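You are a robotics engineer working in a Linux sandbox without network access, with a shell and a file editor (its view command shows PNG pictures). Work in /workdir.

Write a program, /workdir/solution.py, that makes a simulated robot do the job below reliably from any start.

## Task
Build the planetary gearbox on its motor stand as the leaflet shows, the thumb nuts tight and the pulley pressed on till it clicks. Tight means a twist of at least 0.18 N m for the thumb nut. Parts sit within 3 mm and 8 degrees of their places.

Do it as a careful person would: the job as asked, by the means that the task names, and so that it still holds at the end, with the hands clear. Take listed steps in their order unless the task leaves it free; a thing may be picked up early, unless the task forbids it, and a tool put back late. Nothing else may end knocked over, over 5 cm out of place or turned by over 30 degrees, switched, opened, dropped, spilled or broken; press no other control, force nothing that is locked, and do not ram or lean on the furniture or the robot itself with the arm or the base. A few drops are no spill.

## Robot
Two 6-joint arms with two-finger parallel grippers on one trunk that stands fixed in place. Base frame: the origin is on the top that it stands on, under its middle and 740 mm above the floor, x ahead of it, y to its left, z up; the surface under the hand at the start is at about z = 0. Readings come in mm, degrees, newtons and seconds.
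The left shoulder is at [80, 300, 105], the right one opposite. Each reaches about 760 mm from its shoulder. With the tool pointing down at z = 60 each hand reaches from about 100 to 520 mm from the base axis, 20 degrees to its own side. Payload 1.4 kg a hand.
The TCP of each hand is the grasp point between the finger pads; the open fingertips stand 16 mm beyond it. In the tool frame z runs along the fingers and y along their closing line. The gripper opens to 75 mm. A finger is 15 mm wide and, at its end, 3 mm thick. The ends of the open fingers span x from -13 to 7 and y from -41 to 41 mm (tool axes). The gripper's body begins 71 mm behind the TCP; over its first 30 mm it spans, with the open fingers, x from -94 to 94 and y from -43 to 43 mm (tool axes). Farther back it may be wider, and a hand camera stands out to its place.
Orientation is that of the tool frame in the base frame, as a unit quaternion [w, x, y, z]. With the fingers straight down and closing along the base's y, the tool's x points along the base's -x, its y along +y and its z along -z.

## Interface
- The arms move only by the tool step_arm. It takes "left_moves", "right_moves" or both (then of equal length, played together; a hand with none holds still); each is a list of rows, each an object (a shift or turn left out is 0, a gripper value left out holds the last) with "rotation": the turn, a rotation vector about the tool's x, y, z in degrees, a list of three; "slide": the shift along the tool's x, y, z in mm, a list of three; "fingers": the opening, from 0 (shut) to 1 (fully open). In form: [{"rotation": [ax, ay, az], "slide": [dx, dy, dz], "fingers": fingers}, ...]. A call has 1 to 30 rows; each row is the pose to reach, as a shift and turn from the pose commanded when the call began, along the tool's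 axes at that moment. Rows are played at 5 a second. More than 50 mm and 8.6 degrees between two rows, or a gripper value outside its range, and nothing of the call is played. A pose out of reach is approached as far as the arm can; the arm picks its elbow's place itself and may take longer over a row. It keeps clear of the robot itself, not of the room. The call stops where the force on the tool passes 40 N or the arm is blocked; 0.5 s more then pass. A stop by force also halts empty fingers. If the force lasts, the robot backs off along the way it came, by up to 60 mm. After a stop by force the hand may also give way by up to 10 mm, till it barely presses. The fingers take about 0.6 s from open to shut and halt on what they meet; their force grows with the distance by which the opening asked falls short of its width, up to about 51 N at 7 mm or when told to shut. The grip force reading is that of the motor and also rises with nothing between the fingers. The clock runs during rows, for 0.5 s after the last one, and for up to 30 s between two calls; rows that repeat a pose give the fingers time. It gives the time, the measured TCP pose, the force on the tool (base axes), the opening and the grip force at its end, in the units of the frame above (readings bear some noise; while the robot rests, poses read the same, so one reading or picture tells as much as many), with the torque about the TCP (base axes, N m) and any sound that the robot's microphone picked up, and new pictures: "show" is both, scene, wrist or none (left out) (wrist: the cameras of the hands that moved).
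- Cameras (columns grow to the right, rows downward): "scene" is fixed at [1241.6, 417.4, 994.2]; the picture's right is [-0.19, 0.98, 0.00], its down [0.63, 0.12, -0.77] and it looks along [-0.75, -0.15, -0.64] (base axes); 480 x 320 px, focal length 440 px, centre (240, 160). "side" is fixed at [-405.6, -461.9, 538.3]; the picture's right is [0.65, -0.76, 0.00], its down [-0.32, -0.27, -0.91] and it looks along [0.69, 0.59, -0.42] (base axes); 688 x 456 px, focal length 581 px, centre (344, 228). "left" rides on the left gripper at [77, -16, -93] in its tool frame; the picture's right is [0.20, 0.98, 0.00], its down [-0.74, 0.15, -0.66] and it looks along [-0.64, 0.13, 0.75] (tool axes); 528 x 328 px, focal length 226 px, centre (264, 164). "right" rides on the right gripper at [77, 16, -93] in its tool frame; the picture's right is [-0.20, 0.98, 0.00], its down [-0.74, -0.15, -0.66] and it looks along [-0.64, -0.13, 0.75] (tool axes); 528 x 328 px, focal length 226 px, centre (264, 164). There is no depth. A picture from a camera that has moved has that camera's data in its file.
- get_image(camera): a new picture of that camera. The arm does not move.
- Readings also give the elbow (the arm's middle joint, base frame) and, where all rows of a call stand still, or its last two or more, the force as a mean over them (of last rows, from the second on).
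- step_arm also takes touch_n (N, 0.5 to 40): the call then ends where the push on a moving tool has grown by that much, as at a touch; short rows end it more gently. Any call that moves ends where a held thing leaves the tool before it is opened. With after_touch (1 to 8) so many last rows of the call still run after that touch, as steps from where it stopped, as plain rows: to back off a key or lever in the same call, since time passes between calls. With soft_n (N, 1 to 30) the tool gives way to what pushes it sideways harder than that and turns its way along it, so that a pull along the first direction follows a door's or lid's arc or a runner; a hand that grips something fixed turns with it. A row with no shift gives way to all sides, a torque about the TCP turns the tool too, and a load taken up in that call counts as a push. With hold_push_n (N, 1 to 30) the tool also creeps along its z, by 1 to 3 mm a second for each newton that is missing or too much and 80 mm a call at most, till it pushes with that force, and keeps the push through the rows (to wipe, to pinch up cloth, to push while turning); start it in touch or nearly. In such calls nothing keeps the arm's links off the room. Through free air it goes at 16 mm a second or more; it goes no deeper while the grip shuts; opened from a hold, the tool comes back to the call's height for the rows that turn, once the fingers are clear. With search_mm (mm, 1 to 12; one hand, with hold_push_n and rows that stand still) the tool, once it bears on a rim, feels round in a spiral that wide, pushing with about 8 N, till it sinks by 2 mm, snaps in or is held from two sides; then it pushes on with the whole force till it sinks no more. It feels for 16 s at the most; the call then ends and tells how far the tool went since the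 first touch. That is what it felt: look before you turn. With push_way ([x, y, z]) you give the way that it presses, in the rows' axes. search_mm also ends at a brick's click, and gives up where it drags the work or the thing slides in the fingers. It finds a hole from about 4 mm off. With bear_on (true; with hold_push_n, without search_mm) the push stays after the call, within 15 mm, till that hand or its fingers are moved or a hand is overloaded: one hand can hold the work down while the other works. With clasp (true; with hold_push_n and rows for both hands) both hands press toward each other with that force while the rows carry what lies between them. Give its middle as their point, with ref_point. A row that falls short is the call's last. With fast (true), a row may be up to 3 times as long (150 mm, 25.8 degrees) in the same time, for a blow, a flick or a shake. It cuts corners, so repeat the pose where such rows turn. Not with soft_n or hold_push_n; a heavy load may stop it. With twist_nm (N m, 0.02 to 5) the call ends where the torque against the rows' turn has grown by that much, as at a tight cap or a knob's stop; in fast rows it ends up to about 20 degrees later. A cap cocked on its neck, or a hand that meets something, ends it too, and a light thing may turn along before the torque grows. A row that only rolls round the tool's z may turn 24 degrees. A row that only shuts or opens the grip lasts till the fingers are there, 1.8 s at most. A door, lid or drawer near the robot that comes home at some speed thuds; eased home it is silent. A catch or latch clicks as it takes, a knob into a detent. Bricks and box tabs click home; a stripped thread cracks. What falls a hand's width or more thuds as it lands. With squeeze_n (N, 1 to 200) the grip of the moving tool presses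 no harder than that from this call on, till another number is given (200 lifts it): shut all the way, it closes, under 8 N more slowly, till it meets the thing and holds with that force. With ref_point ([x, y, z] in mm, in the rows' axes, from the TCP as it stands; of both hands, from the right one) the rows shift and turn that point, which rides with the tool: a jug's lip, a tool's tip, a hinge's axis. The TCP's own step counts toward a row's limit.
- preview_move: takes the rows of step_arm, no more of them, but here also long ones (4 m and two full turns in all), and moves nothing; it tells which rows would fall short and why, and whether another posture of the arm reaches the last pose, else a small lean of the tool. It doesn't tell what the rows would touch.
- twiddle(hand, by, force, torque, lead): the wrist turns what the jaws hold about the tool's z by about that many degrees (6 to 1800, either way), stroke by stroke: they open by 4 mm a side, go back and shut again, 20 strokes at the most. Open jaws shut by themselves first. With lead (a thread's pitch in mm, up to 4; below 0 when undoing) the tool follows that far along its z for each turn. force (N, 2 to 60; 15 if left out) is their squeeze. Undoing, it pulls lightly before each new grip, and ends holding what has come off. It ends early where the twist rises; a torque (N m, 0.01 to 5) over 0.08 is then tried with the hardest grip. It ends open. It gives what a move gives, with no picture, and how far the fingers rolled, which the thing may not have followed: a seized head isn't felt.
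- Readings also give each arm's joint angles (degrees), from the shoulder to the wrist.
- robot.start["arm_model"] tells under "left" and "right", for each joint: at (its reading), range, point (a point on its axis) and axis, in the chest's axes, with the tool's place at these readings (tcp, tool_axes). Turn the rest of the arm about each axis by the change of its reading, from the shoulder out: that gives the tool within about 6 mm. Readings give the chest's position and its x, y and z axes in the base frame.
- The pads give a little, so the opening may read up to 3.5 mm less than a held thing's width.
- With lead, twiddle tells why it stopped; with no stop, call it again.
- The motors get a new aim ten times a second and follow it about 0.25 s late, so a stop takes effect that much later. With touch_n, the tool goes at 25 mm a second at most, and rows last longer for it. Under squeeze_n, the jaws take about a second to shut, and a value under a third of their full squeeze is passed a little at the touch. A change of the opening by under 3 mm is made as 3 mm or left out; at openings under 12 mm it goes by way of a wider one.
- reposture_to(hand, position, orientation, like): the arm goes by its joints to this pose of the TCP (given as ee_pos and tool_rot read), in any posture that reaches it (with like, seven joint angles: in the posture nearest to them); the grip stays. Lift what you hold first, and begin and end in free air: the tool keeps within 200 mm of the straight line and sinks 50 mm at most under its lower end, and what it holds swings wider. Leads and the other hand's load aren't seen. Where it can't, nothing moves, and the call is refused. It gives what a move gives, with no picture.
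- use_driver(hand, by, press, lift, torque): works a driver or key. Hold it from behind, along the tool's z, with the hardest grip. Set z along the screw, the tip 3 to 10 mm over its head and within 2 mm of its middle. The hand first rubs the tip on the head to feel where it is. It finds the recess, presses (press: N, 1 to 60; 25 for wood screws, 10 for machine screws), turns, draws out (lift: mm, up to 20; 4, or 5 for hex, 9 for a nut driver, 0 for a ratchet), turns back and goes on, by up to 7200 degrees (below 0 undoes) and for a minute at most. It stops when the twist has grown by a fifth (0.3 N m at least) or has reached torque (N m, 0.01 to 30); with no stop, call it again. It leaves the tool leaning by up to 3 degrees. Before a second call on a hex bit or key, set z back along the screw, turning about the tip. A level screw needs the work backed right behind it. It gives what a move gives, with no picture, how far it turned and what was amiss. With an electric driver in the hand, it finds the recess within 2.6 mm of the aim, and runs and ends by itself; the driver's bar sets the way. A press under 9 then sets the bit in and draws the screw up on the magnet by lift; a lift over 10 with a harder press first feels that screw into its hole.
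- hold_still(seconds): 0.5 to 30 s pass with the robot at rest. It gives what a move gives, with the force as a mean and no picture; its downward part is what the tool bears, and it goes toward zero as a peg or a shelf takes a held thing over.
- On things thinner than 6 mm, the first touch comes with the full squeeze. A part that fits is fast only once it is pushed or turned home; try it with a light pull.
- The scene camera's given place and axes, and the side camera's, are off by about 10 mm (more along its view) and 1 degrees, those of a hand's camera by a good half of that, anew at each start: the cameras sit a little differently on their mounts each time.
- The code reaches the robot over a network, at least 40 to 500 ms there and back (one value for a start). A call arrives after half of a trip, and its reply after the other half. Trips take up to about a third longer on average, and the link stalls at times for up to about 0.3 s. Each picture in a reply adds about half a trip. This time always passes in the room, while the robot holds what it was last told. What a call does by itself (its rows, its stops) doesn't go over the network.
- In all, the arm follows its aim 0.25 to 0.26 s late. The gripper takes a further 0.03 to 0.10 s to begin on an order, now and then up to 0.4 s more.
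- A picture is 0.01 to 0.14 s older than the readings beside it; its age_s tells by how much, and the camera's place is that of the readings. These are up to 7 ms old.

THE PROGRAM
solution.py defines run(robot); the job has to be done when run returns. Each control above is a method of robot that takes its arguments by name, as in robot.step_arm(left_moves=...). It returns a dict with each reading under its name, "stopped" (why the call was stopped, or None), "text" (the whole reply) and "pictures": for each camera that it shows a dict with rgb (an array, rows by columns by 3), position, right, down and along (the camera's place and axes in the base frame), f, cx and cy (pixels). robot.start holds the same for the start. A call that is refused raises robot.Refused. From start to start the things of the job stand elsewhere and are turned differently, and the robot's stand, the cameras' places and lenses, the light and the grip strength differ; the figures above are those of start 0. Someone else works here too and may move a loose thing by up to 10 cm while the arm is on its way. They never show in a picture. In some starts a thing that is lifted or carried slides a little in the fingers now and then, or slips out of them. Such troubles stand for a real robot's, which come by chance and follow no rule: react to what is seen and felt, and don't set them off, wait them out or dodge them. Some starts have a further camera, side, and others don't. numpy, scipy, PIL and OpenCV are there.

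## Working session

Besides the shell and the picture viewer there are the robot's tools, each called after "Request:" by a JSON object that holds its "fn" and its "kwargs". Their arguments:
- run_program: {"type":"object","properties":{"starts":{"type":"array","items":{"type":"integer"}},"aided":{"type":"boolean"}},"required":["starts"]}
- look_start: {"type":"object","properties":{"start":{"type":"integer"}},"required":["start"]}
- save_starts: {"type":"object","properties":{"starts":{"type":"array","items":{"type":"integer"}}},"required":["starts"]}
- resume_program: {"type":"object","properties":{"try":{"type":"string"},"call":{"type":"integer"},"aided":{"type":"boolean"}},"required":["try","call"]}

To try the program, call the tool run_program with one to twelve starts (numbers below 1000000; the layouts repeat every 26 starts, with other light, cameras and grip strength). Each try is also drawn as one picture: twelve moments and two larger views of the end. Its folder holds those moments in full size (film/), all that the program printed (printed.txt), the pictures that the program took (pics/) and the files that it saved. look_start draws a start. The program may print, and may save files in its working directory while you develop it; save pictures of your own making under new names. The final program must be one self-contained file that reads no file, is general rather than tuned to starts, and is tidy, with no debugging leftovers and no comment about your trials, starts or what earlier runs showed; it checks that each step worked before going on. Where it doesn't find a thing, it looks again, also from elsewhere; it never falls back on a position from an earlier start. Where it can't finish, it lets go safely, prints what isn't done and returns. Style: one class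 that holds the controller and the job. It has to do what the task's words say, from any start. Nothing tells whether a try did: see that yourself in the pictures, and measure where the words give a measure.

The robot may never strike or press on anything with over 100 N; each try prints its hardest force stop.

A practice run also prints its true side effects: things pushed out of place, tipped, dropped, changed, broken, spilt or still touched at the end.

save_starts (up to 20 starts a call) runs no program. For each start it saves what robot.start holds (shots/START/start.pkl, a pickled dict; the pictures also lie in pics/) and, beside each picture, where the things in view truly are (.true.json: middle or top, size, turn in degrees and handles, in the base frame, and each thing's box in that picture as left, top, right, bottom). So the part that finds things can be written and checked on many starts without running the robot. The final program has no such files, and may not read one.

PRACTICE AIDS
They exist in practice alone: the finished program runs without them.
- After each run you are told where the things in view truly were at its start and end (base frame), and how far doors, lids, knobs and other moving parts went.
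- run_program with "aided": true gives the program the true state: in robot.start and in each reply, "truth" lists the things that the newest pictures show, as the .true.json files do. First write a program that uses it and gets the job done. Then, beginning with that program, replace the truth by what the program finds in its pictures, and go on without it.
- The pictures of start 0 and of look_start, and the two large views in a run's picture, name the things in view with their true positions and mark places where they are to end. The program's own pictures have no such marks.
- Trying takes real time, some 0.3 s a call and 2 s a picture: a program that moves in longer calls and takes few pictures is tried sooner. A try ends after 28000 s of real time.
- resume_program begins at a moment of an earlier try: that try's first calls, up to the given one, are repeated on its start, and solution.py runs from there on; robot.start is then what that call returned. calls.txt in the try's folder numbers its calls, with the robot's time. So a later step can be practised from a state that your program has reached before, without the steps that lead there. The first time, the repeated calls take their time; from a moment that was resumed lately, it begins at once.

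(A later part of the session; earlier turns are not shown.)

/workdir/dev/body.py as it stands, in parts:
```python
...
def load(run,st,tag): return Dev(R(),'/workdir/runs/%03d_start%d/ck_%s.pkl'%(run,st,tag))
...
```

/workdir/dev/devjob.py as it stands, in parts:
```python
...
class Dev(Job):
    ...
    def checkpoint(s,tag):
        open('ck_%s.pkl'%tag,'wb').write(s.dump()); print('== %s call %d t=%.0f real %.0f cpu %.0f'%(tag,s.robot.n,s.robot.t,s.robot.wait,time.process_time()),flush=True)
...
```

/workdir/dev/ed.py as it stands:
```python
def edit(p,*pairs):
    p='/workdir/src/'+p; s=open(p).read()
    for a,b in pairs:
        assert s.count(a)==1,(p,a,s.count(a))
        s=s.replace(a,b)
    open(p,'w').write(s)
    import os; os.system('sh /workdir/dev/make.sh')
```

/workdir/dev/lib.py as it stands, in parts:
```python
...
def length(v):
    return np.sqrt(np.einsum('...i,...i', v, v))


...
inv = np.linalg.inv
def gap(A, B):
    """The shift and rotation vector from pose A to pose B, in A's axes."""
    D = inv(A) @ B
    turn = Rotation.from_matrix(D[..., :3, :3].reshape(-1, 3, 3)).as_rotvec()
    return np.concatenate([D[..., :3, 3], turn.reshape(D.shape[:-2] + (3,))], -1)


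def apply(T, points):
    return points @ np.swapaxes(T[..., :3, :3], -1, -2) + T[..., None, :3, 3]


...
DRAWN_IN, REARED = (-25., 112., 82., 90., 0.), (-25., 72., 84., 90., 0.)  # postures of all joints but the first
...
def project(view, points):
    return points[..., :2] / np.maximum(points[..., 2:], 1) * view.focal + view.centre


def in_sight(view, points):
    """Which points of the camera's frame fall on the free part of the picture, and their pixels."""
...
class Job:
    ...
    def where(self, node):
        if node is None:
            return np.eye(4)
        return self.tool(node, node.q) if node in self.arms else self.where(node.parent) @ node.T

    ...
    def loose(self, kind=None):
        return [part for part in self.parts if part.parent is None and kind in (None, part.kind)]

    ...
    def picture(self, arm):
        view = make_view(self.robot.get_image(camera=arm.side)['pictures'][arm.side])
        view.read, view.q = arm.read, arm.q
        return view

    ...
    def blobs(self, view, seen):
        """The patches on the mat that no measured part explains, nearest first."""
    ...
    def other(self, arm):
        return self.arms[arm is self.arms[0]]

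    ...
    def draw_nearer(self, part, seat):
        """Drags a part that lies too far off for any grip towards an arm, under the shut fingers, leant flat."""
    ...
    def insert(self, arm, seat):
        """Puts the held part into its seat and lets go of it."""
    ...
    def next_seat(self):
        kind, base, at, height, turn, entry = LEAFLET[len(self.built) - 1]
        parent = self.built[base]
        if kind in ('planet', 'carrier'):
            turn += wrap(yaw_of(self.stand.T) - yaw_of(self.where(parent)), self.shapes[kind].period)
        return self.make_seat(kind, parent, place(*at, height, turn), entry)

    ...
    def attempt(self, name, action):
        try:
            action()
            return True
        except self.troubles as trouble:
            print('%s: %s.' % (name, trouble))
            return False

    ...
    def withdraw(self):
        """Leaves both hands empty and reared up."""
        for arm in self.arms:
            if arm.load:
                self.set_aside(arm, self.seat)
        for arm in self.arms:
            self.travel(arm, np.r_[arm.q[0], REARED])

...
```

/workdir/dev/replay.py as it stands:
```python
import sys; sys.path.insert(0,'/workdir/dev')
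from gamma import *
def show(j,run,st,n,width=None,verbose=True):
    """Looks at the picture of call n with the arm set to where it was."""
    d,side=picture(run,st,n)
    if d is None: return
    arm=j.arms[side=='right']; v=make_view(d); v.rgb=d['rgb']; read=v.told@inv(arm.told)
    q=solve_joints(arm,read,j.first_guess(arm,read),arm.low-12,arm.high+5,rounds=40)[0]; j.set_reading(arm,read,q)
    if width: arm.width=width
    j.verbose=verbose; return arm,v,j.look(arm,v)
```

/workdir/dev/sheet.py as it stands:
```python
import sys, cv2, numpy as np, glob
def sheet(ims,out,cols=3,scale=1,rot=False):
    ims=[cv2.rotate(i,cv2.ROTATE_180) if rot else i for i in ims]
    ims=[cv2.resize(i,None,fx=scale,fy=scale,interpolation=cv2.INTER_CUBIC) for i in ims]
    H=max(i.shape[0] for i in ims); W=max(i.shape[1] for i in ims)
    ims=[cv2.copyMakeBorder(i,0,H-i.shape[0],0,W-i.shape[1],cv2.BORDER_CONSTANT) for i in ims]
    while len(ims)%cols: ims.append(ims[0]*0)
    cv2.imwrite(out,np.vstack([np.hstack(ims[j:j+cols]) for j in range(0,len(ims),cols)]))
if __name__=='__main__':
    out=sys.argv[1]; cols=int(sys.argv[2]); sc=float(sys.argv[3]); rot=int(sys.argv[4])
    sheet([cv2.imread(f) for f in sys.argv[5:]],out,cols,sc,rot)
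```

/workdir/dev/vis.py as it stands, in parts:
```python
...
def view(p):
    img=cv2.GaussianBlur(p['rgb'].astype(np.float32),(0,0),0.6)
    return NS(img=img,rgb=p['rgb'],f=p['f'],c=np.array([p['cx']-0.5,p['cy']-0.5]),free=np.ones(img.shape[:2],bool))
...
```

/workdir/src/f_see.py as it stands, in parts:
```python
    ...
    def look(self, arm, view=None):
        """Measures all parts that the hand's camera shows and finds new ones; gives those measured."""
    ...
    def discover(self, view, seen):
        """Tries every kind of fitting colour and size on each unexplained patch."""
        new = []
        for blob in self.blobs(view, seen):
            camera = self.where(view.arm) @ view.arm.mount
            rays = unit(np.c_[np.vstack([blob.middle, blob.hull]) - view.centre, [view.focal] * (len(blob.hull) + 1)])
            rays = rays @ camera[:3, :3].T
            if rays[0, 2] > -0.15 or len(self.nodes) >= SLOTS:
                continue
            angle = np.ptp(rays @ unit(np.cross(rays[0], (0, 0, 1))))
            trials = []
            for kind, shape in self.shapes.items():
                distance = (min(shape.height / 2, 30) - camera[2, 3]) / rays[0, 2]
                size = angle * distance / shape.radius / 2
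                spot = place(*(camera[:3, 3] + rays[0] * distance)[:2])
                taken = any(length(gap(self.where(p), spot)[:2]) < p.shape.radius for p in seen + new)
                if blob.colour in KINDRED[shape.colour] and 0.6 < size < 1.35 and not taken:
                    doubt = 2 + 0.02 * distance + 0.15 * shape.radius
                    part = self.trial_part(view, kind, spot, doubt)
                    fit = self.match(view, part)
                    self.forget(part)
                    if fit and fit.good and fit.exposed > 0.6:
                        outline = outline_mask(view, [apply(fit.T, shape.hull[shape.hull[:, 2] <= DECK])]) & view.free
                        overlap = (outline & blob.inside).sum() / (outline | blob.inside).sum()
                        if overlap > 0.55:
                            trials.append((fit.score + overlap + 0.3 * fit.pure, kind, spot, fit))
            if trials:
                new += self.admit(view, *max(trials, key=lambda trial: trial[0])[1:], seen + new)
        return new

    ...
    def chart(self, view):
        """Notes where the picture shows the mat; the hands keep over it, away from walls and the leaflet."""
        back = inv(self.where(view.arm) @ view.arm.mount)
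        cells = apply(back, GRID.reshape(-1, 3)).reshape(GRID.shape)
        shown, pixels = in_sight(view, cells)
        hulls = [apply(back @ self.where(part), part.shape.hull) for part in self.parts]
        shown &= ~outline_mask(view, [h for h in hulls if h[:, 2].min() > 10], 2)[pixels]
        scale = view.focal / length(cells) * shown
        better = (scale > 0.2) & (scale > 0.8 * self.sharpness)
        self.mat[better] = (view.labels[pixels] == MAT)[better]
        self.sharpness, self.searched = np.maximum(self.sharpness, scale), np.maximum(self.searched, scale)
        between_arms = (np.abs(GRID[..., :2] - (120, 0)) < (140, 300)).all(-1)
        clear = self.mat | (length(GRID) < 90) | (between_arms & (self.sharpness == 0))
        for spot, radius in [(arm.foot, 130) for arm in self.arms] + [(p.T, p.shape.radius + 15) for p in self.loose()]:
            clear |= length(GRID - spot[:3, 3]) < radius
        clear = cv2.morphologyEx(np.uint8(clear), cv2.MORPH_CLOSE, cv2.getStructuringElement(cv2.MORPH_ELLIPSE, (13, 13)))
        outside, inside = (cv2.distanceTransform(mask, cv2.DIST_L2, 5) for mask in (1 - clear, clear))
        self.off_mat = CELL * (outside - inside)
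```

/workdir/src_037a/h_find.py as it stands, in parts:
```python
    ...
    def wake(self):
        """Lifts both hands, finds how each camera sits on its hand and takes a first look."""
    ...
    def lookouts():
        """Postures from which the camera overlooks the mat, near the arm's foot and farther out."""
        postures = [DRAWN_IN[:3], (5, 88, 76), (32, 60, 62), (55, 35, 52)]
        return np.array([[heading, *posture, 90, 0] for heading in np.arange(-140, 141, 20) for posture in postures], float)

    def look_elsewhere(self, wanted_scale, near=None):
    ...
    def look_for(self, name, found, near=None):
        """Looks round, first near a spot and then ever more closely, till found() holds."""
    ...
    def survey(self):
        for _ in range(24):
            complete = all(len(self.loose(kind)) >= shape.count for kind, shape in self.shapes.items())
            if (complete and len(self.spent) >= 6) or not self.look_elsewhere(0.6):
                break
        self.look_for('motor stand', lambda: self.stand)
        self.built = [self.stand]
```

View /tmp/s.png

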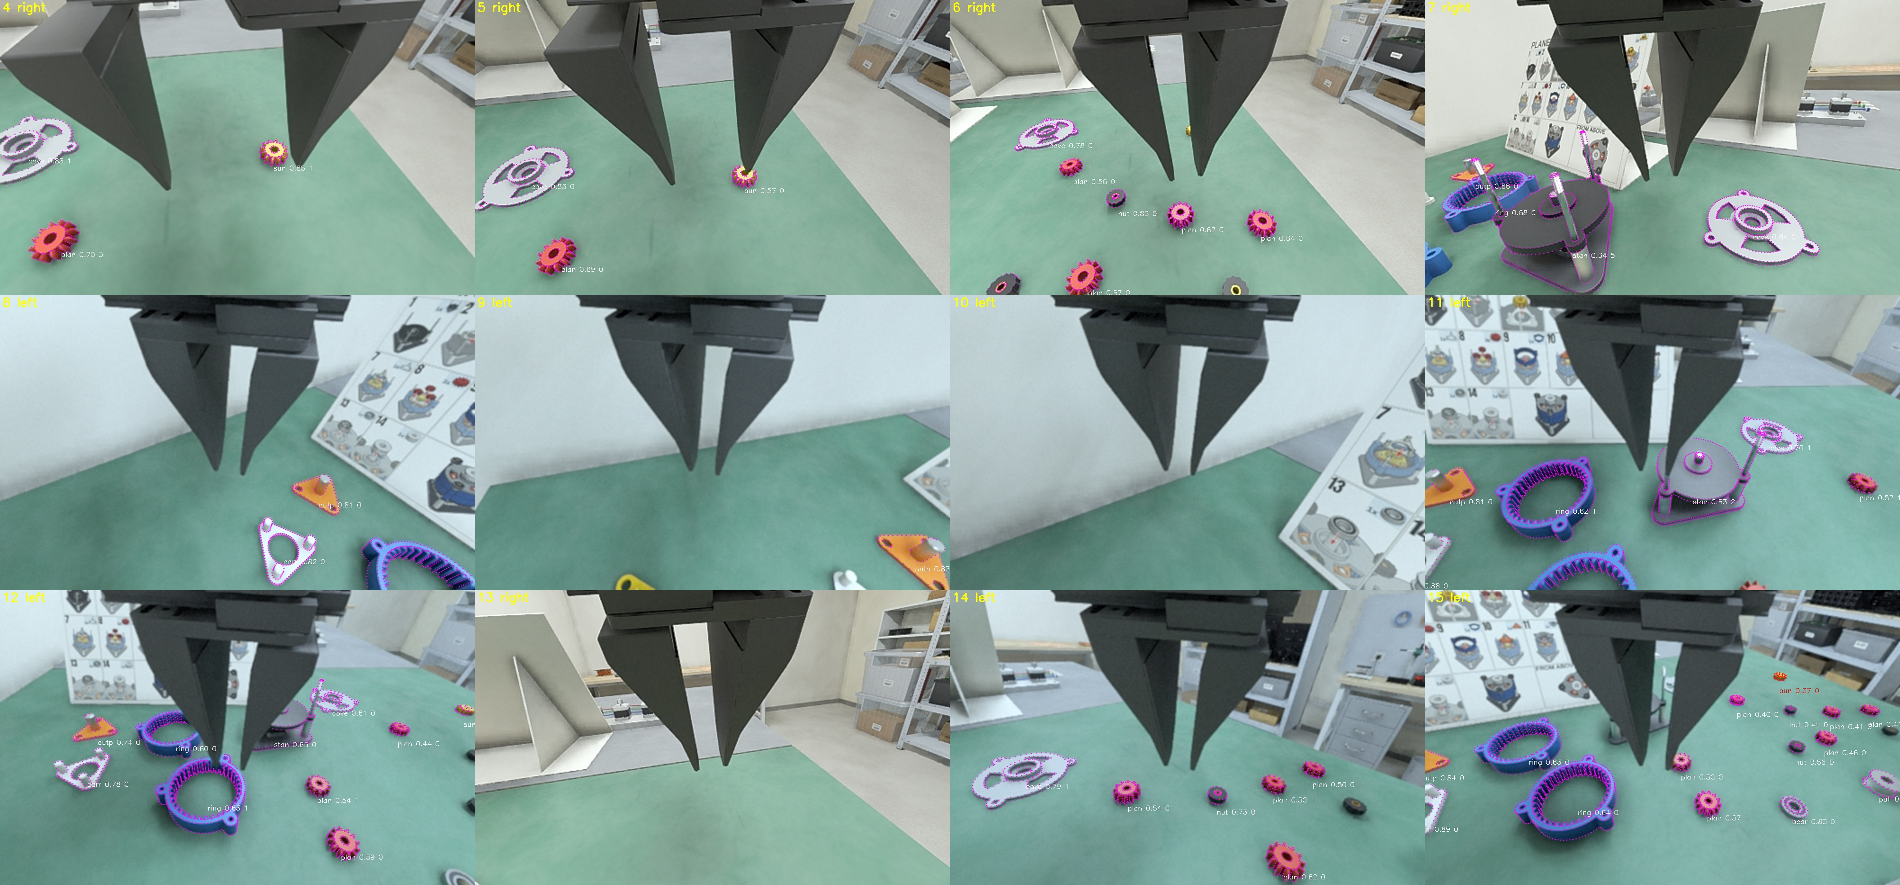

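```bash
cd /workdir; cat > /tmp/r.py <<'E'
import sys; sys.path.insert(0,'/workdir/dev')
from replay import *
from body import load
import os; os.chdir('/tmp')
for n in (28,30,32,34,37,39,42,45,47,50,53,55,58,60,62,64,66):
    j=load(37,7,'survey')
    d,side=picture(37,7,n); arm=j.arms[side=='right']; o=j.other(arm); o.q=np.r_[-30,REARED]
    log=[]; m=j.match
    def match(v,p):
        f=m(v,p)
        if length(j.where(p)[:2,3]-(195,-347))<25: log.append((p.kind,None if not f else (round(f.score,2),round(f.coloured,2),round(f.surprise),round(f.exposed,2),round(f.scale,2))))
        return f
    j.match=match
    arm,v,seen=show(j,37,7,n,14,False)
    P=apply(inv(j.where(arm)@arm.mount),np.array([[195,-347,7.]]))
    if in_sight(v,P)[0][0]:
        x,y=project(v,P)[0].round().astype(int); print(n,side,(x,y),'scale %.2f'%(v.focal/length(P[0])),log,[(b.middle.round(),b.colour,b.inside.sum()) for b in j.blobs(v,seen) if length(b.middle-(x,y))<20])
        c=cv2.copyMakeBorder(np.uint8(v.rgb),30,30,30,30,0)[y:y+60,x:x+60,::-1]; l=cv2.copyMakeBorder(np.uint8(v.labels*100),30,30,30,30,0)[y:y+60,x:x+60]
        cv2.imwrite('/tmp/n%d.png'%n,cv2.resize(np.vstack([c,np.dstack([l]*3)]),None,fx=4,fy=4,interpolation=cv2.INTER_NEAREST))
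E
rm -f /tmp/n[0-9]*.png; OMP_NUM_THREADS=1 python3 /tmp/r.py; python3 dev/sheet.py /tmp/s.png 6 1 0 /tmp/n[0-9]*.png
```

```text
28 left (np.int64(88), np.int64(92)) scale 0.60 [('nut', (np.float64(0.64), np.float64(0.78), 0, 1.0, np.float64(0.59))), ('bearing', (np.float64(0.36), np.float64(0.4), 0, 1.0, np.float64(0.58)))] [(array([78., 88.]), np.int64(1), np.int64(205))]
30 left (np.int64(17), np.int64(174)) scale 0.35 [('nut', (np.float64(0.38), np.float64(0.52), 0, 1.0, np.float64(0.35)))] [(array([ 10., 171.]), np.int64(1), np.int64(70))]
66 left (np.int64(137), np.int64(215)) scale 0.35 [] []
```

View /tmp/s.png

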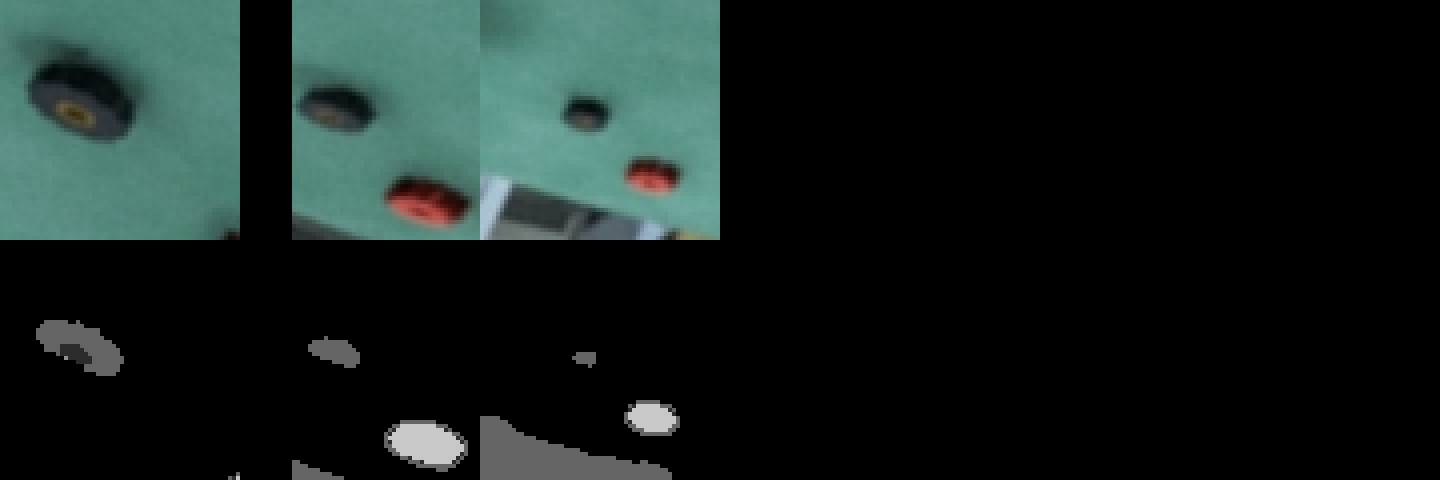

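```bash
cd /workdir; cat > /tmp/e.py <<'E'
import sys; sys.path.insert(0,'/workdir/dev')
from ed import edit
edit('f_see.py',("if overlap > 0.55:","if overlap > np.clip(1 - fit.score, 0.4, 0.55):"),
("""        self.sharpness, self.searched = np.maximum(self.sharpness, scale), np.maximum(self.searched, scale)
""","""        self.sharpness = np.maximum(self.sharpness, scale)
        view.free = cv2.erode(np.uint8(view.free), np.ones((25, 25)), borderValue=0) > 0
        self.searched = np.maximum(self.searched, scale * view.free[pixels])
"""))
edit('h_find.py',("""        postures = [DRAWN_IN[:3], (5, 88, 76), (32, 60, 62), (55, 35, 52)]
        return np.array([[heading, *posture, 90, 0] for heading in np.arange(-140, 141, 20) for posture in postures], float)
""","""        postures = [(*DRAWN_IN[:4], roll) for roll in (-80, 0, 80)]
        postures += [(5, 88, 76, 90, 0), (32, 60, 62, 90, 0), (55, 35, 52, 90, 0)]
        return np.array([[heading, *posture] for heading in np.arange(-140, 141, 20) for posture in postures], float)
"""))
E
python3 /tmp/e.py
cat > dev/tail_rake.py <<'E'
def run(robot):
    st=int(os.getcwd().split('start')[-1]); j=Dev(robot); j.t0=time.time(); j.report=lambda:0
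    try:
        j.wake(); j.survey(); print('spent',len(j.spent),'missing',{k:s.count-len(j.loose(k)) for k,s in j.shapes.items() if s.count!=len(j.loose(k))})
        for k,s in j.shapes.items(): j.look_for(k,lambda:len(j.loose(k))>=s.count)
        far=lambda p:min(length(gap(a.foot,p.T)[:2]) for a in j.arms)
        if st%26 in (23,):
            j.seat=j.next_seat()
            for _ in range(2):
                p=max(j.loose(),key=far); print('RAKE',p.kind,p.T[:2,3],far(p)); spot=p.T[:3,3].copy()
                j.attempt('rake',lambda:j.draw_nearer(p,j.seat)); print('to',j.seat.near); j.look(j.active)
                print([(t['name'],t['centre'],t['tilt']) for t in j.robot.truth if length(np.array(t['centre'][:2])-spot[:2])<130])
        j.withdraw()
    except Exception: traceback.print_exc(file=sys.stdout,limit=-1); j.checkpoint('end')
E
python3 dev/pack.py dev/tail_rake.py
```

```text
(no output)
```

Request:
{"fn": "run_program", "kwargs": {"starts": [22,7,49,3,8,16,9,10,15,17,20,25], "aided": true}}

```text
start 22: the program crashed; ended at 56 s after 24 calls; force stops 0; side effects: none; picture: runs/038_start22/film.png
truly, at the start (base frame, mm): gearbox motor stand middle [322.0, 208.0, 61.0], turned 93.0 degrees; planet carrier middle [190.0, 333.0, 12.0], turned 164.0 degrees; sun gear middle [291.0, -166.0, 7.0], turned -144.0 degrees; planet gear middle [101.0, -159.0, 7.0], turned 136.0 degrees; planet gear middle [199.0, 187.0, 7.0], turned -97.0 degrees; planet gear middle [522.0, -191.0, 7.0], turned 177.0 degrees; ring gear middle [442.0, 380.0, 12.0], turned 88.0 degrees; geared carrier plate middle [475.0, 553.0, 12.0], turned -54.0 degrees; planet carrier middle [293.0, 619.0, 12.0], turned 117.0 degrees; planet gear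 middle [492.0, 148.0, 7.0], turned -106.0 degrees; planet gear middle [253.0, -333.0, 7.0], turned -161.0 degrees; planet gear middle [461.0, -293.0, 7.0], turned -149.0 degrees; ring gear middle [159.0, 479.0, 12.0], turned 172.0 degrees; output plate middle [165.0, 621.0, 18.0], turned 59.0 degrees; gearbox cover middle [408.0, -40.0, 7.0], turned 84.0 degrees; ball bearing middle [165.0, 101.0, 5.0], turned 2.0 degrees
truly, at the end (base frame, mm): gearbox motor stand middle [322.0, 208.0, 61.0], turned 93.0 degrees; planet carrier middle [190.0, 333.0, 12.0], turned 164.0 degrees; sun gear middle [291.0, -166.0, 7.0], turned -144.0 degrees; planet gear middle [101.0, -159.0, 7.0], turned 136.0 degrees; planet gear middle [199.0, 187.0, 7.0], turned -97.0 degrees; planet gear middle [522.0, -191.0, 7.0], turned 177.0 degrees; ring gear middle [442.0, 380.0, 12.0], turned 88.0 degrees; geared carrier plate middle [475.0, 553.0, 12.0], turned -54.0 degrees; planet carrier middle [293.0, 619.0, 12.0], turned 117.0 degrees; planet gear middle [492.0, 148.0, 7.0], turned -106.0 degrees; planet gear middle [253.0, -333.0, 7.0], turned -161.0 degrees; planet gear middle [461.0, -293.0, 7.0], turned -149.0 degrees; ring gear middle [159.0, 479.0, 12.0], turned 172.0 degrees; output plate middle [165.0, 621.0, 18.0], turned 59.0 degrees; gearbox cover middle [408.0, -40.0, 7.0], turned 84.0 degrees; ball bearing middle [165.0, 101.0, 5.0], turned 2.0 degrees
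dict__.items() if k not in('robot','shapes','holds','troubles')},'calls':s.robot.n})
                ~~~~~~~~~~~~^^^^^^^^^^^^^^^^^^^^^^^^^^^^^^^^^^^^^^^^^^^^^^^^^^^^^^^^^^^^^^^^^^^^^^^^^^^^^^^^^^^^^^^^^^^^^^^^^^^^^^^^^^^^
AttributeError: Can't get local object 'run.<locals>.<lambda>'
Traceback (most recent call last):
  File "solution.py", line 2136, in run
    j.wake(); j.survey(); print('spent',len(j.spent),'missing',{k:s.count-len(j.loose(k)) for k,s in j.shapes.items() if s.count!=len(j.loose(k))})
              ~~~~~~~~^^
  File "solution.py", line 2087, in survey
    Job.survey(s); s.report(); s.checkpoint('survey')
                               ~~~~~~~~~~~~^^^^^^^^^^
  File "solution.py", line 2039, in checkpoint
    open('ck_%s.pkl'%tag,'wb').write(s.dump()); print('== %s call %d t=%.0f real %.0f cpu %.0f'%(tag,s.robot.n,s.robot.t,s.robot.wait,time.process_time()),flush=True)
                                     ~~~~~~^^
  File "solution.py", line 2035, in dump
    try: return pickle.dumps({**{k:v for k,v in s.__dict__.items() if k not in('robot','shapes','holds','troubles')},'calls':s.robot.n})
                ~~~~~~~~~~~~^^^^^^^^^^^^^^^^^^^^^^^^^^^^^^^^^^^^^^^^^^^^^^^^^^^^^^^^^^^^^^^^^^^^^^^^^^^^^^^^^^^^^^^^^^^^^^^^^^^^^^^^^^^^
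AttributeError: Can't get local object 'run.<locals>.<lambda>'

During handling of the above exception, another exception occurred:

Traceback (most recent call last):
  File "solution.py", line 2146, in run
    except Exception: traceback.print_exc(file=sys.stdout,limit=-1); j.checkpoint('end')
                                                                     ~~~~~~~~~~~~^^^^^^^
  File "solution.py", line 2039, in checkpoint
    open('ck_%s.pkl'%tag,'wb').write(s.dump()); print('== %s call %d t=%.0f real %.0f cpu %.0f'%(tag,s.robot.n,s.robot.t,s.robot.wait,time.process_time()),flush=True)
                                     ~~~~~~^^
  File "solution.py", line 2035, in dump
    try: return pickle.dumps({**{k:v for k,v in s.__dict__.items() if k not in('robot','shapes','holds','troubles')},'calls':s.robot.n})
                ~~~~~~~~~~~~^^^^^^^^^^^^^^^^^^^^^^^^^^^^^^^^^^^^^^^^^^^^^^^^^^^^^^^^^^^^^^^^^^^^^^^^^^^^^^^^^^^^^^^^^^^^^^^^^^^^^^^^^^^^
AttributeError: Can't get local object 'run.<locals>.<lambda>'

start 7: the program crashed; ended at 72 s after 35 calls; force stops 0; side effects: none; picture: runs/038_start7/film.png
truly, at the start (base frame, mm): gearbox motor stand middle [439.0, 138.0, 61.0], turned -172.0 degrees; planet carrier middle [148.0, 398.0, 12.0], turned 59.0 degrees; sun gear middle [478.0, -360.0, 7.0], turned -115.0 degrees; planet gear middle [229.0, -189.0, 7.0], turned 40.0 degrees; planet gear middle [290.0, 105.0, 7.0], turned -155.0 degrees; planet gear middle [251.0, -400.0, 7.0], turned 86.0 degrees; ring gear middle [429.0, 336.0, 12.0], turned -93.0 degrees; geared carrier plate middle [140.0, 524.0, 12.0], turned 108.0 degrees; planet carrier middle [350.0, 461.0, 12.0], turned 89.0 degrees; planet gear middle [208.0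, 110.0, 7.0], turned -177.0 degrees; planet gear middle [284.0, -300.0, 7.0], turned -21.0 degrees; planet gear middle [415.0, -129.0, 7.0], turned -114.0 degrees; ring gear middle [291.0, 276.0, 12.0], turned -90.0 degrees; output plate middle [454.0, 472.0, 18.0], turned -106.0 degrees; gearbox cover middle [543.0, -43.0, 7.0], turned -40.0 degrees; ball bearing middle [153.0, 5.0, 5.0], turned -28.0 degrees
truly, at the end (base frame, mm): gearbox motor stand middle [439.0, 138.0, 61.0], turned -172.0 degrees; planet carrier middle [148.0, 398.0, 12.0], turned 59.0 degrees; sun gear middle [478.0, -360.0, 7.0], turned -115.0 degrees; planet gear middle [229.0, -189.0, 7.0], turned 40.0 degrees; planet gear middle [290.0, 105.0, 7.0], turned -155.0 degrees; planet gear middle [251.0, -400.0, 7.0], turned 86.0 degrees; ring gear middle [429.0, 336.0, 12.0], turned -93.0 degrees; geared carrier plate middle [140.0, 524.0, 12.0], turned 108.0 degrees; planet carrier middle [350.0, 461.0, 12.0], turned 89.0 degrees; planet gear middle [208.0, 110.0, 7.0], turned -177.0 degrees; planet gear middle [284.0, -300.0, 7.0], turned -21.0 degrees; planet gear middle [415.0, -129.0, 7.0], turned -114.0 degrees; ring gear middle [291.0, 276.0, 12.0], turned -90.0 degrees; output plate middle [454.0, 472.0, 18.0], turned -106.0 degrees; gearbox cover middle [543.0, -43.0, 7.0], turned -40.0 degrees; ball bearing middle [153.0, 5.0, 5.0], turned -28.0 degrees
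dict__.items() if k not in('robot','shapes','holds','troubles')},'calls':s.robot.n})
                ~~~~~~~~~~~~^^^^^^^^^^^^^^^^^^^^^^^^^^^^^^^^^^^^^^^^^^^^^^^^^^^^^^^^^^^^^^^^^^^^^^^^^^^^^^^^^^^^^^^^^^^^^^^^^^^^^^^^^^^^
AttributeError: Can't get local object 'run.<locals>.<lambda>'
Traceback (most recent call last):
  File "solution.py", line 2136, in run
    j.wake(); j.survey(); print('spent',len(j.spent),'missing',{k:s.count-len(j.loose(k)) for k,s in j.shapes.items() if s.count!=len(j.loose(k))})
              ~~~~~~~~^^
  File "solution.py", line 2087, in survey
    Job.survey(s); s.report(); s.checkpoint('survey')
                               ~~~~~~~~~~~~^^^^^^^^^^
  File "solution.py", line 2039, in checkpoint
    open('ck_%s.pkl'%tag,'wb').write(s.dump()); print('== %s call %d t=%.0f real %.0f cpu %.0f'%(tag,s.robot.n,s.robot.t,s.robot.wait,time.process_time()),flush=True)
                                     ~~~~~~^^
  File "solution.py", line 2035, in dump
    try: return pickle.dumps({**{k:v for k,v in s.__dict__.items() if k not in('robot','shapes','holds','troubles')},'calls':s.robot.n})
                ~~~~~~~~~~~~^^^^^^^^^^^^^^^^^^^^^^^^^^^^^^^^^^^^^^^^^^^^^^^^^^^^^^^^^^^^^^^^^^^^^^^^^^^^^^^^^^^^^^^^^^^^^^^^^^^^^^^^^^^^
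AttributeError: Can't get local object 'run.<locals>.<lambda>'

During handling of the above exception, another exception occurred:

Traceback (most recent call last):
  File "solution.py", line 2146, in run
    except Exception: traceback.print_exc(file=sys.stdout,limit=-1); j.checkpoint('end')
                                                                     ~~~~~~~~~~~~^^^^^^^
  File "solution.py", line 2039, in checkpoint
    open('ck_%s.pkl'%tag,'wb').write(s.dump()); print('== %s call %d t=%.0f real %.0f cpu %.0f'%(tag,s.robot.n,s.robot.t,s.robot.wait,time.process_time()),flush=True)
                                     ~~~~~~^^
  File "solution.py", line 2035, in dump
    try: return pickle.dumps({**{k:v for k,v in s.__dict__.items() if k not in('robot','shapes','holds','troubles')},'calls':s.robot.n})
                ~~~~~~~~~~~~^^^^^^^^^^^^^^^^^^^^^^^^^^^^^^^^^^^^^^^^^^^^^^^^^^^^^^^^^^^^^^^^^^^^^^^^^^^^^^^^^^^^^^^^^^^^^^^^^^^^^^^^^^^^
AttributeError: Can't get local object 'run.<locals>.<lambda>'

start 49: the program crashed; ended at 49 s after 22 calls; force stops 0; side effects: none; picture: runs/038_start49/film.png
truly, at the start (base frame, mm): gearbox motor stand middle [362.0, 30.0, 61.0], turned -28.0 degrees; planet carrier middle [671.0, 55.0, 12.0], turned -79.0 degrees; sun gear middle [-32.0, -100.0, 7.0], turned -176.0 degrees; planet gear middle [314.0, -119.0, 7.0], turned -166.0 degrees; planet gear middle [297.0, -182.0, 7.0], turned -171.0 degrees; planet gear middle [211.0, 103.0, 7.0], turned 89.0 degrees; ring gear middle [528.0, -73.0, 12.0], turned -180.0 degrees; geared carrier plate middle [639.0, 273.0, 12.0], turned 169.0 degrees; planet carrier middle [756.0, -46.0, 12.0], turned 96.0 degrees; planet gear middle [149.0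, 187.0, 7.0], turned 67.0 degrees; planet gear middle [184.0, 17.0, 7.0], turned 175.0 degrees; planet gear middle [251.0, 221.0, 7.0], turned -21.0 degrees; ring gear middle [541.0, 67.0, 12.0], turned -180.0 degrees; output plate middle [384.0, 195.0, 18.0], turned 151.0 degrees; gearbox cover middle [192.0, -83.0, 7.0], turned -178.0 degrees; ball bearing middle [-97.0, -8.0, 5.0], turned -51.0 degrees
truly, at the end (base frame, mm): gearbox motor stand middle [362.0, 30.0, 61.0], turned -28.0 degrees; planet carrier middle [671.0, 55.0, 12.0], turned -79.0 degrees; sun gear middle [-32.0, -100.0, 7.0], turned -176.0 degrees; planet gear middle [314.0, -119.0, 7.0], turned -166.0 degrees; planet gear middle [297.0, -182.0, 7.0], turned -171.0 degrees; planet gear middle [211.0, 103.0, 7.0], turned 89.0 degrees; ring gear middle [528.0, -73.0, 12.0], turned -180.0 degrees; geared carrier plate middle [639.0, 273.0, 12.0], turned 169.0 degrees; planet carrier middle [756.0, -46.0, 12.0], turned 96.0 degrees; planet gear middle [149.0, 187.0, 7.0], turned 67.0 degrees; planet gear middle [184.0, 17.0, 7.0], turned 175.0 degrees; planet gear middle [251.0, 221.0, 7.0], turned -21.0 degrees; ring gear middle [541.0, 67.0, 12.0], turned -180.0 degrees; output plate middle [384.0, 195.0, 18.0], turned 151.0 degrees; gearbox cover middle [192.0, -83.0, 7.0], turned -178.0 degrees; ball bearing middle [-97.0, -8.0, 5.0], turned -51.0 degrees
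dict__.items() if k not in('robot','shapes','holds','troubles')},'calls':s.robot.n})
                ~~~~~~~~~~~~^^^^^^^^^^^^^^^^^^^^^^^^^^^^^^^^^^^^^^^^^^^^^^^^^^^^^^^^^^^^^^^^^^^^^^^^^^^^^^^^^^^^^^^^^^^^^^^^^^^^^^^^^^^^
AttributeError: Can't get local object 'run.<locals>.<lambda>'
Traceback (most recent call last):
  File "solution.py", line 2136, in run
    j.wake(); j.survey(); print('spent',len(j.spent),'missing',{k:s.count-len(j.loose(k)) for k,s in j.shapes.items() if s.count!=len(j.loose(k))})
              ~~~~~~~~^^
  File "solution.py", line 2087, in survey
    Job.survey(s); s.report(); s.checkpoint('survey')
                               ~~~~~~~~~~~~^^^^^^^^^^
  File "solution.py", line 2039, in checkpoint
    open('ck_%s.pkl'%tag,'wb').write(s.dump()); print('== %s call %d t=%.0f real %.0f cpu %.0f'%(tag,s.robot.n,s.robot.t,s.robot.wait,time.process_time()),flush=True)
                                     ~~~~~~^^
  File "solution.py", line 2035, in dump
    try: return pickle.dumps({**{k:v for k,v in s.__dict__.items() if k not in('robot','shapes','holds','troubles')},'calls':s.robot.n})
                ~~~~~~~~~~~~^^^^^^^^^^^^^^^^^^^^^^^^^^^^^^^^^^^^^^^^^^^^^^^^^^^^^^^^^^^^^^^^^^^^^^^^^^^^^^^^^^^^^^^^^^^^^^^^^^^^^^^^^^^^
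AttributeError: Can't get local object 'run.<locals>.<lambda>'

During handling of the above exception, another exception occurred:

Traceback (most recent call last):
  File "solution.py", line 2146, in run
    except Exception: traceback.print_exc(file=sys.stdout,limit=-1); j.checkpoint('end')
                                                                     ~~~~~~~~~~~~^^^^^^^
  File "solution.py", line 2039, in checkpoint
    open('ck_%s.pkl'%tag,'wb').write(s.dump()); print('== %s call %d t=%.0f real %.0f cpu %.0f'%(tag,s.robot.n,s.robot.t,s.robot.wait,time.process_time()),flush=True)
                                     ~~~~~~^^
  File "solution.py", line 2035, in dump
    try: return pickle.dumps({**{k:v for k,v in s.__dict__.items() if k not in('robot','shapes','holds','troubles')},'calls':s.robot.n})
                ~~~~~~~~~~~~^^^^^^^^^^^^^^^^^^^^^^^^^^^^^^^^^^^^^^^^^^^^^^^^^^^^^^^^^^^^^^^^^^^^^^^^^^^^^^^^^^^^^^^^^^^^^^^^^^^^^^^^^^^^
AttributeError: Can't get local object 'run.<locals>.<lambda>'

start 3: the program crashed; ended at 69 s after 28 calls; force stops 0; side effects: none; picture: runs/038_start3/film.png
truly, at the start (base frame, mm): gearbox motor stand middle [202.0, -173.0, 61.0], turned -38.0 degrees; planet carrier middle [543.0, -396.0, 12.0], turned -35.0 degrees; sun gear middle [343.0, 16.0, 7.0], turned 12.0 degrees; planet gear middle [222.0, -73.0, 7.0], turned 23.0 degrees; planet gear middle [406.0, -134.0, 7.0], turned -60.0 degrees; planet gear middle [-30.0, 224.0, 7.0], turned 73.0 degrees; ring gear middle [322.0, -388.0, 12.0], turned 130.0 degrees; geared carrier plate middle [641.0, -348.0, 12.0], turned -4.0 degrees; planet carrier middle [595.0, -489.0, 12.0], turned -162.0 degrees; planet gear middle [-88.0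, -72.0, 7.0], turned 138.0 degrees; planet gear middle [-9.0, 116.0, 7.0], turned -2.0 degrees; planet gear middle [262.0, -11.0, 7.0], turned 95.0 degrees; ring gear middle [478.0, -213.0, 12.0], turned 142.0 degrees; output plate middle [429.0, -485.0, 18.0], turned 167.0 degrees; gearbox cover middle [99.0, -119.0, 7.0], turned -138.0 degrees; ball bearing middle [226.0, 204.0, 5.0], turned 165.0 degrees
truly, at the end (base frame, mm): gearbox motor stand middle [202.0, -173.0, 61.0], turned -38.0 degrees; planet carrier middle [543.0, -396.0, 12.0], turned -35.0 degrees; sun gear middle [343.0, 16.0, 7.0], turned 12.0 degrees; planet gear middle [222.0, -73.0, 7.0], turned 23.0 degrees; planet gear middle [406.0, -134.0, 7.0], turned -60.0 degrees; planet gear middle [-30.0, 224.0, 7.0], turned 73.0 degrees; ring gear middle [322.0, -388.0, 12.0], turned 130.0 degrees; geared carrier plate middle [641.0, -348.0, 12.0], turned -4.0 degrees; planet carrier middle [595.0, -489.0, 12.0], turned -162.0 degrees; planet gear middle [-88.0, -72.0, 7.0], turned 138.0 degrees; planet gear middle [-9.0, 116.0, 7.0], turned -2.0 degrees; planet gear middle [262.0, -11.0, 7.0], turned 95.0 degrees; ring gear middle [478.0, -213.0, 12.0], turned 142.0 degrees; output plate middle [429.0, -485.0, 18.0], turned 167.0 degrees; gearbox cover middle [99.0, -119.0, 7.0], turned -138.0 degrees; ball bearing middle [226.0, 204.0, 5.0], turned 165.0 degrees
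dict__.items() if k not in('robot','shapes','holds','troubles')},'calls':s.robot.n})
                ~~~~~~~~~~~~^^^^^^^^^^^^^^^^^^^^^^^^^^^^^^^^^^^^^^^^^^^^^^^^^^^^^^^^^^^^^^^^^^^^^^^^^^^^^^^^^^^^^^^^^^^^^^^^^^^^^^^^^^^^
AttributeError: Can't get local object 'run.<locals>.<lambda>'
Traceback (most recent call last):
  File "solution.py", line 2136, in run
    j.wake(); j.survey(); print('spent',len(j.spent),'missing',{k:s.count-len(j.loose(k)) for k,s in j.shapes.items() if s.count!=len(j.loose(k))})
              ~~~~~~~~^^
  File "solution.py", line 2087, in survey
    Job.survey(s); s.report(); s.checkpoint('survey')
                               ~~~~~~~~~~~~^^^^^^^^^^
  File "solution.py", line 2039, in checkpoint
    open('ck_%s.pkl'%tag,'wb').write(s.dump()); print('== %s call %d t=%.0f real %.0f cpu %.0f'%(tag,s.robot.n,s.robot.t,s.robot.wait,time.process_time()),flush=True)
                                     ~~~~~~^^
  File "solution.py", line 2035, in dump
    try: return pickle.dumps({**{k:v for k,v in s.__dict__.items() if k not in('robot','shapes','holds','troubles')},'calls':s.robot.n})
                ~~~~~~~~~~~~^^^^^^^^^^^^^^^^^^^^^^^^^^^^^^^^^^^^^^^^^^^^^^^^^^^^^^^^^^^^^^^^^^^^^^^^^^^^^^^^^^^^^^^^^^^^^^^^^^^^^^^^^^^^
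AttributeError: Can't get local object 'run.<locals>.<lambda>'

During handling of the above exception, another exception occurred:

Traceback (most recent call last):
  File "solution.py", line 2146, in run
    except Exception: traceback.print_exc(file=sys.stdout,limit=-1); j.checkpoint('end')
                                                                     ~~~~~~~~~~~~^^^^^^^
  File "solution.py", line 2039, in checkpoint
    open('ck_%s.pkl'%tag,'wb').write(s.dump()); print('== %s call %d t=%.0f real %.0f cpu %.0f'%(tag,s.robot.n,s.robot.t,s.robot.wait,time.process_time()),flush=True)
                                     ~~~~~~^^
  File "solution.py", line 2035, in dump
    try: return pickle.dumps({**{k:v for k,v in s.__dict__.items() if k not in('robot','shapes','holds','troubles')},'calls':s.robot.n})
                ~~~~~~~~~~~~^^^^^^^^^^^^^^^^^^^^^^^^^^^^^^^^^^^^^^^^^^^^^^^^^^^^^^^^^^^^^^^^^^^^^^^^^^^^^^^^^^^^^^^^^^^^^^^^^^^^^^^^^^^^
AttributeError: Can't get local object 'run.<locals>.<lambda>'

start 8: the program crashed; ended at 68 s after 23 calls; force stops 0; side effects: none; picture: runs/038_start8/film.png
truly, at the start (base frame, mm): gearbox motor stand middle [226.0, -12.0, 61.0], turned -19.0 degrees; planet carrier middle [550.0, -21.0, 12.0], turned 6.0 degrees; sun gear middle [30.0, 163.0, 7.0], turned 150.0 degrees; planet gear middle [-30.0, -293.0, 7.0], turned -41.0 degrees; planet gear middle [235.0, -137.0, 7.0], turned -82.0 degrees; planet gear middle [-92.0, -36.0, 7.0], turned -86.0 degrees; ring gear middle [398.0, -140.0, 12.0], turned 170.0 degrees; geared carrier plate middle [386.0, 175.0, 12.0], turned 44.0 degrees; planet carrier middle [651.0, -20.0, 12.0], turned -145.0 degrees; planet gear middle [140.0, 146.0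, 7.0], turned 10.0 degrees; planet gear middle [-167.0, -20.0, 7.0], turned -83.0 degrees; planet gear middle [-266.0, -114.0, 7.0], turned 76.0 degrees; ring gear middle [391.0, 17.0, 12.0], turned -180.0 degrees; output plate middle [546.0, 196.0, 18.0], turned 126.0 degrees; gearbox cover middle [-32.0, -151.0, 7.0], turned -160.0 degrees; ball bearing middle [92.0, -120.0, 5.0], turned -148.0 degrees
truly, at the end (base frame, mm): gearbox motor stand middle [226.0, -12.0, 61.0], turned -19.0 degrees; planet carrier middle [550.0, -21.0, 12.0], turned 6.0 degrees; sun gear middle [30.0, 163.0, 7.0], turned 150.0 degrees; planet gear middle [-30.0, -293.0, 7.0], turned -41.0 degrees; planet gear middle [235.0, -137.0, 7.0], turned -82.0 degrees; planet gear middle [-92.0, -36.0, 7.0], turned -86.0 degrees; ring gear middle [398.0, -140.0, 12.0], turned 170.0 degrees; geared carrier plate middle [386.0, 175.0, 12.0], turned 44.0 degrees; planet carrier middle [651.0, -20.0, 12.0], turned -145.0 degrees; planet gear middle [140.0, 146.0, 7.0], turned 10.0 degrees; planet gear middle [-167.0, -20.0, 7.0], turned -83.0 degrees; planet gear middle [-266.0, -114.0, 7.0], turned 76.0 degrees; ring gear middle [391.0, 17.0, 12.0], turned -180.0 degrees; output plate middle [546.0, 196.0, 18.0], turned 126.0 degrees; gearbox cover middle [-32.0, -151.0, 7.0], turned -160.0 degrees; ball bearing middle [92.0, -120.0, 5.0], turned -148.0 degrees
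dict__.items() if k not in('robot','shapes','holds','troubles')},'calls':s.robot.n})
                ~~~~~~~~~~~~^^^^^^^^^^^^^^^^^^^^^^^^^^^^^^^^^^^^^^^^^^^^^^^^^^^^^^^^^^^^^^^^^^^^^^^^^^^^^^^^^^^^^^^^^^^^^^^^^^^^^^^^^^^^
AttributeError: Can't get local object 'run.<locals>.<lambda>'
Traceback (most recent call last):
  File "solution.py", line 2136, in run
    j.wake(); j.survey(); print('spent',len(j.spent),'missing',{k:s.count-len(j.loose(k)) for k,s in j.shapes.items() if s.count!=len(j.loose(k))})
              ~~~~~~~~^^
  File "solution.py", line 2087, in survey
    Job.survey(s); s.report(); s.checkpoint('survey')
                               ~~~~~~~~~~~~^^^^^^^^^^
  File "solution.py", line 2039, in checkpoint
    open('ck_%s.pkl'%tag,'wb').write(s.dump()); print('== %s call %d t=%.0f real %.0f cpu %.0f'%(tag,s.robot.n,s.robot.t,s.robot.wait,time.process_time()),flush=True)
                                     ~~~~~~^^
  File "solution.py", line 2035, in dump
    try: return pickle.dumps({**{k:v for k,v in s.__dict__.items() if k not in('robot','shapes','holds','troubles')},'calls':s.robot.n})
                ~~~~~~~~~~~~^^^^^^^^^^^^^^^^^^^^^^^^^^^^^^^^^^^^^^^^^^^^^^^^^^^^^^^^^^^^^^^^^^^^^^^^^^^^^^^^^^^^^^^^^^^^^^^^^^^^^^^^^^^^
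AttributeError: Can't get local object 'run.<locals>.<lambda>'

During handling of the above exception, another exception occurred:

Traceback (most recent call last):
  File "solution.py", line 2146, in run
    except Exception: traceback.print_exc(file=sys.stdout,limit=-1); j.checkpoint('end')
                                                                     ~~~~~~~~~~~~^^^^^^^
  File "solution.py", line 2039, in checkpoint
    open('ck_%s.pkl'%tag,'wb').write(s.dump()); print('== %s call %d t=%.0f real %.0f cpu %.0f'%(tag,s.robot.n,s.robot.t,s.robot.wait,time.process_time()),flush=True)
                                     ~~~~~~^^
  File "solution.py", line 2035, in dump
    try: return pickle.dumps({**{k:v for k,v in s.__dict__.items() if k not in('robot','shapes','holds','troubles')},'calls':s.robot.n})
                ~~~~~~~~~~~~^^^^^^^^^^^^^^^^^^^^^^^^^^^^^^^^^^^^^^^^^^^^^^^^^^^^^^^^^^^^^^^^^^^^^^^^^^^^^^^^^^^^^^^^^^^^^^^^^^^^^^^^^^^^
AttributeError: Can't get local object 'run.<locals>.<lambda>'

start 16: the program crashed; ended at 158 s after 64 calls; force stops 0; side effects: none; picture: runs/038_start16/film.png
truly, at the start (base frame, mm): gearbox motor stand middle [431.0, 133.0, 61.0], turned 160.0 degrees; planet carrier middle [454.0, 421.0, 12.0], turned 120.0 degrees; sun gear middle [324.0, -253.0, 7.0], turned 168.0 degrees; planet gear middle [347.0, -130.0, 7.0], turned -102.0 degrees; planet gear middle [516.0, -277.0, 7.0], turned 42.0 degrees; planet gear middle [123.0, -203.0, 7.0], turned -24.0 degrees; ring gear middle [431.0, 291.0, 12.0], turned -90.0 degrees; geared carrier plate middle [239.0, 422.0, 12.0], turned -60.0 degrees; planet carrier middle [354.0, 493.0, 12.0], turned -86.0 degrees; planet gear middle [505.0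, -37.0, 7.0], turned 7.0 degrees; planet gear middle [250.0, -101.0, 7.0], turned 90.0 degrees; planet gear middle [261.0, 6.0, 7.0], turned 103.0 degrees; ring gear middle [206.0, 221.0, 12.0], turned 173.0 degrees; output plate middle [124.0, 410.0, 18.0], turned -82.0 degrees; gearbox cover middle [554.0, -154.0, 7.0], turned -178.0 degrees; ball bearing middle [348.0, 0.0, 5.0], turned 132.0 degrees
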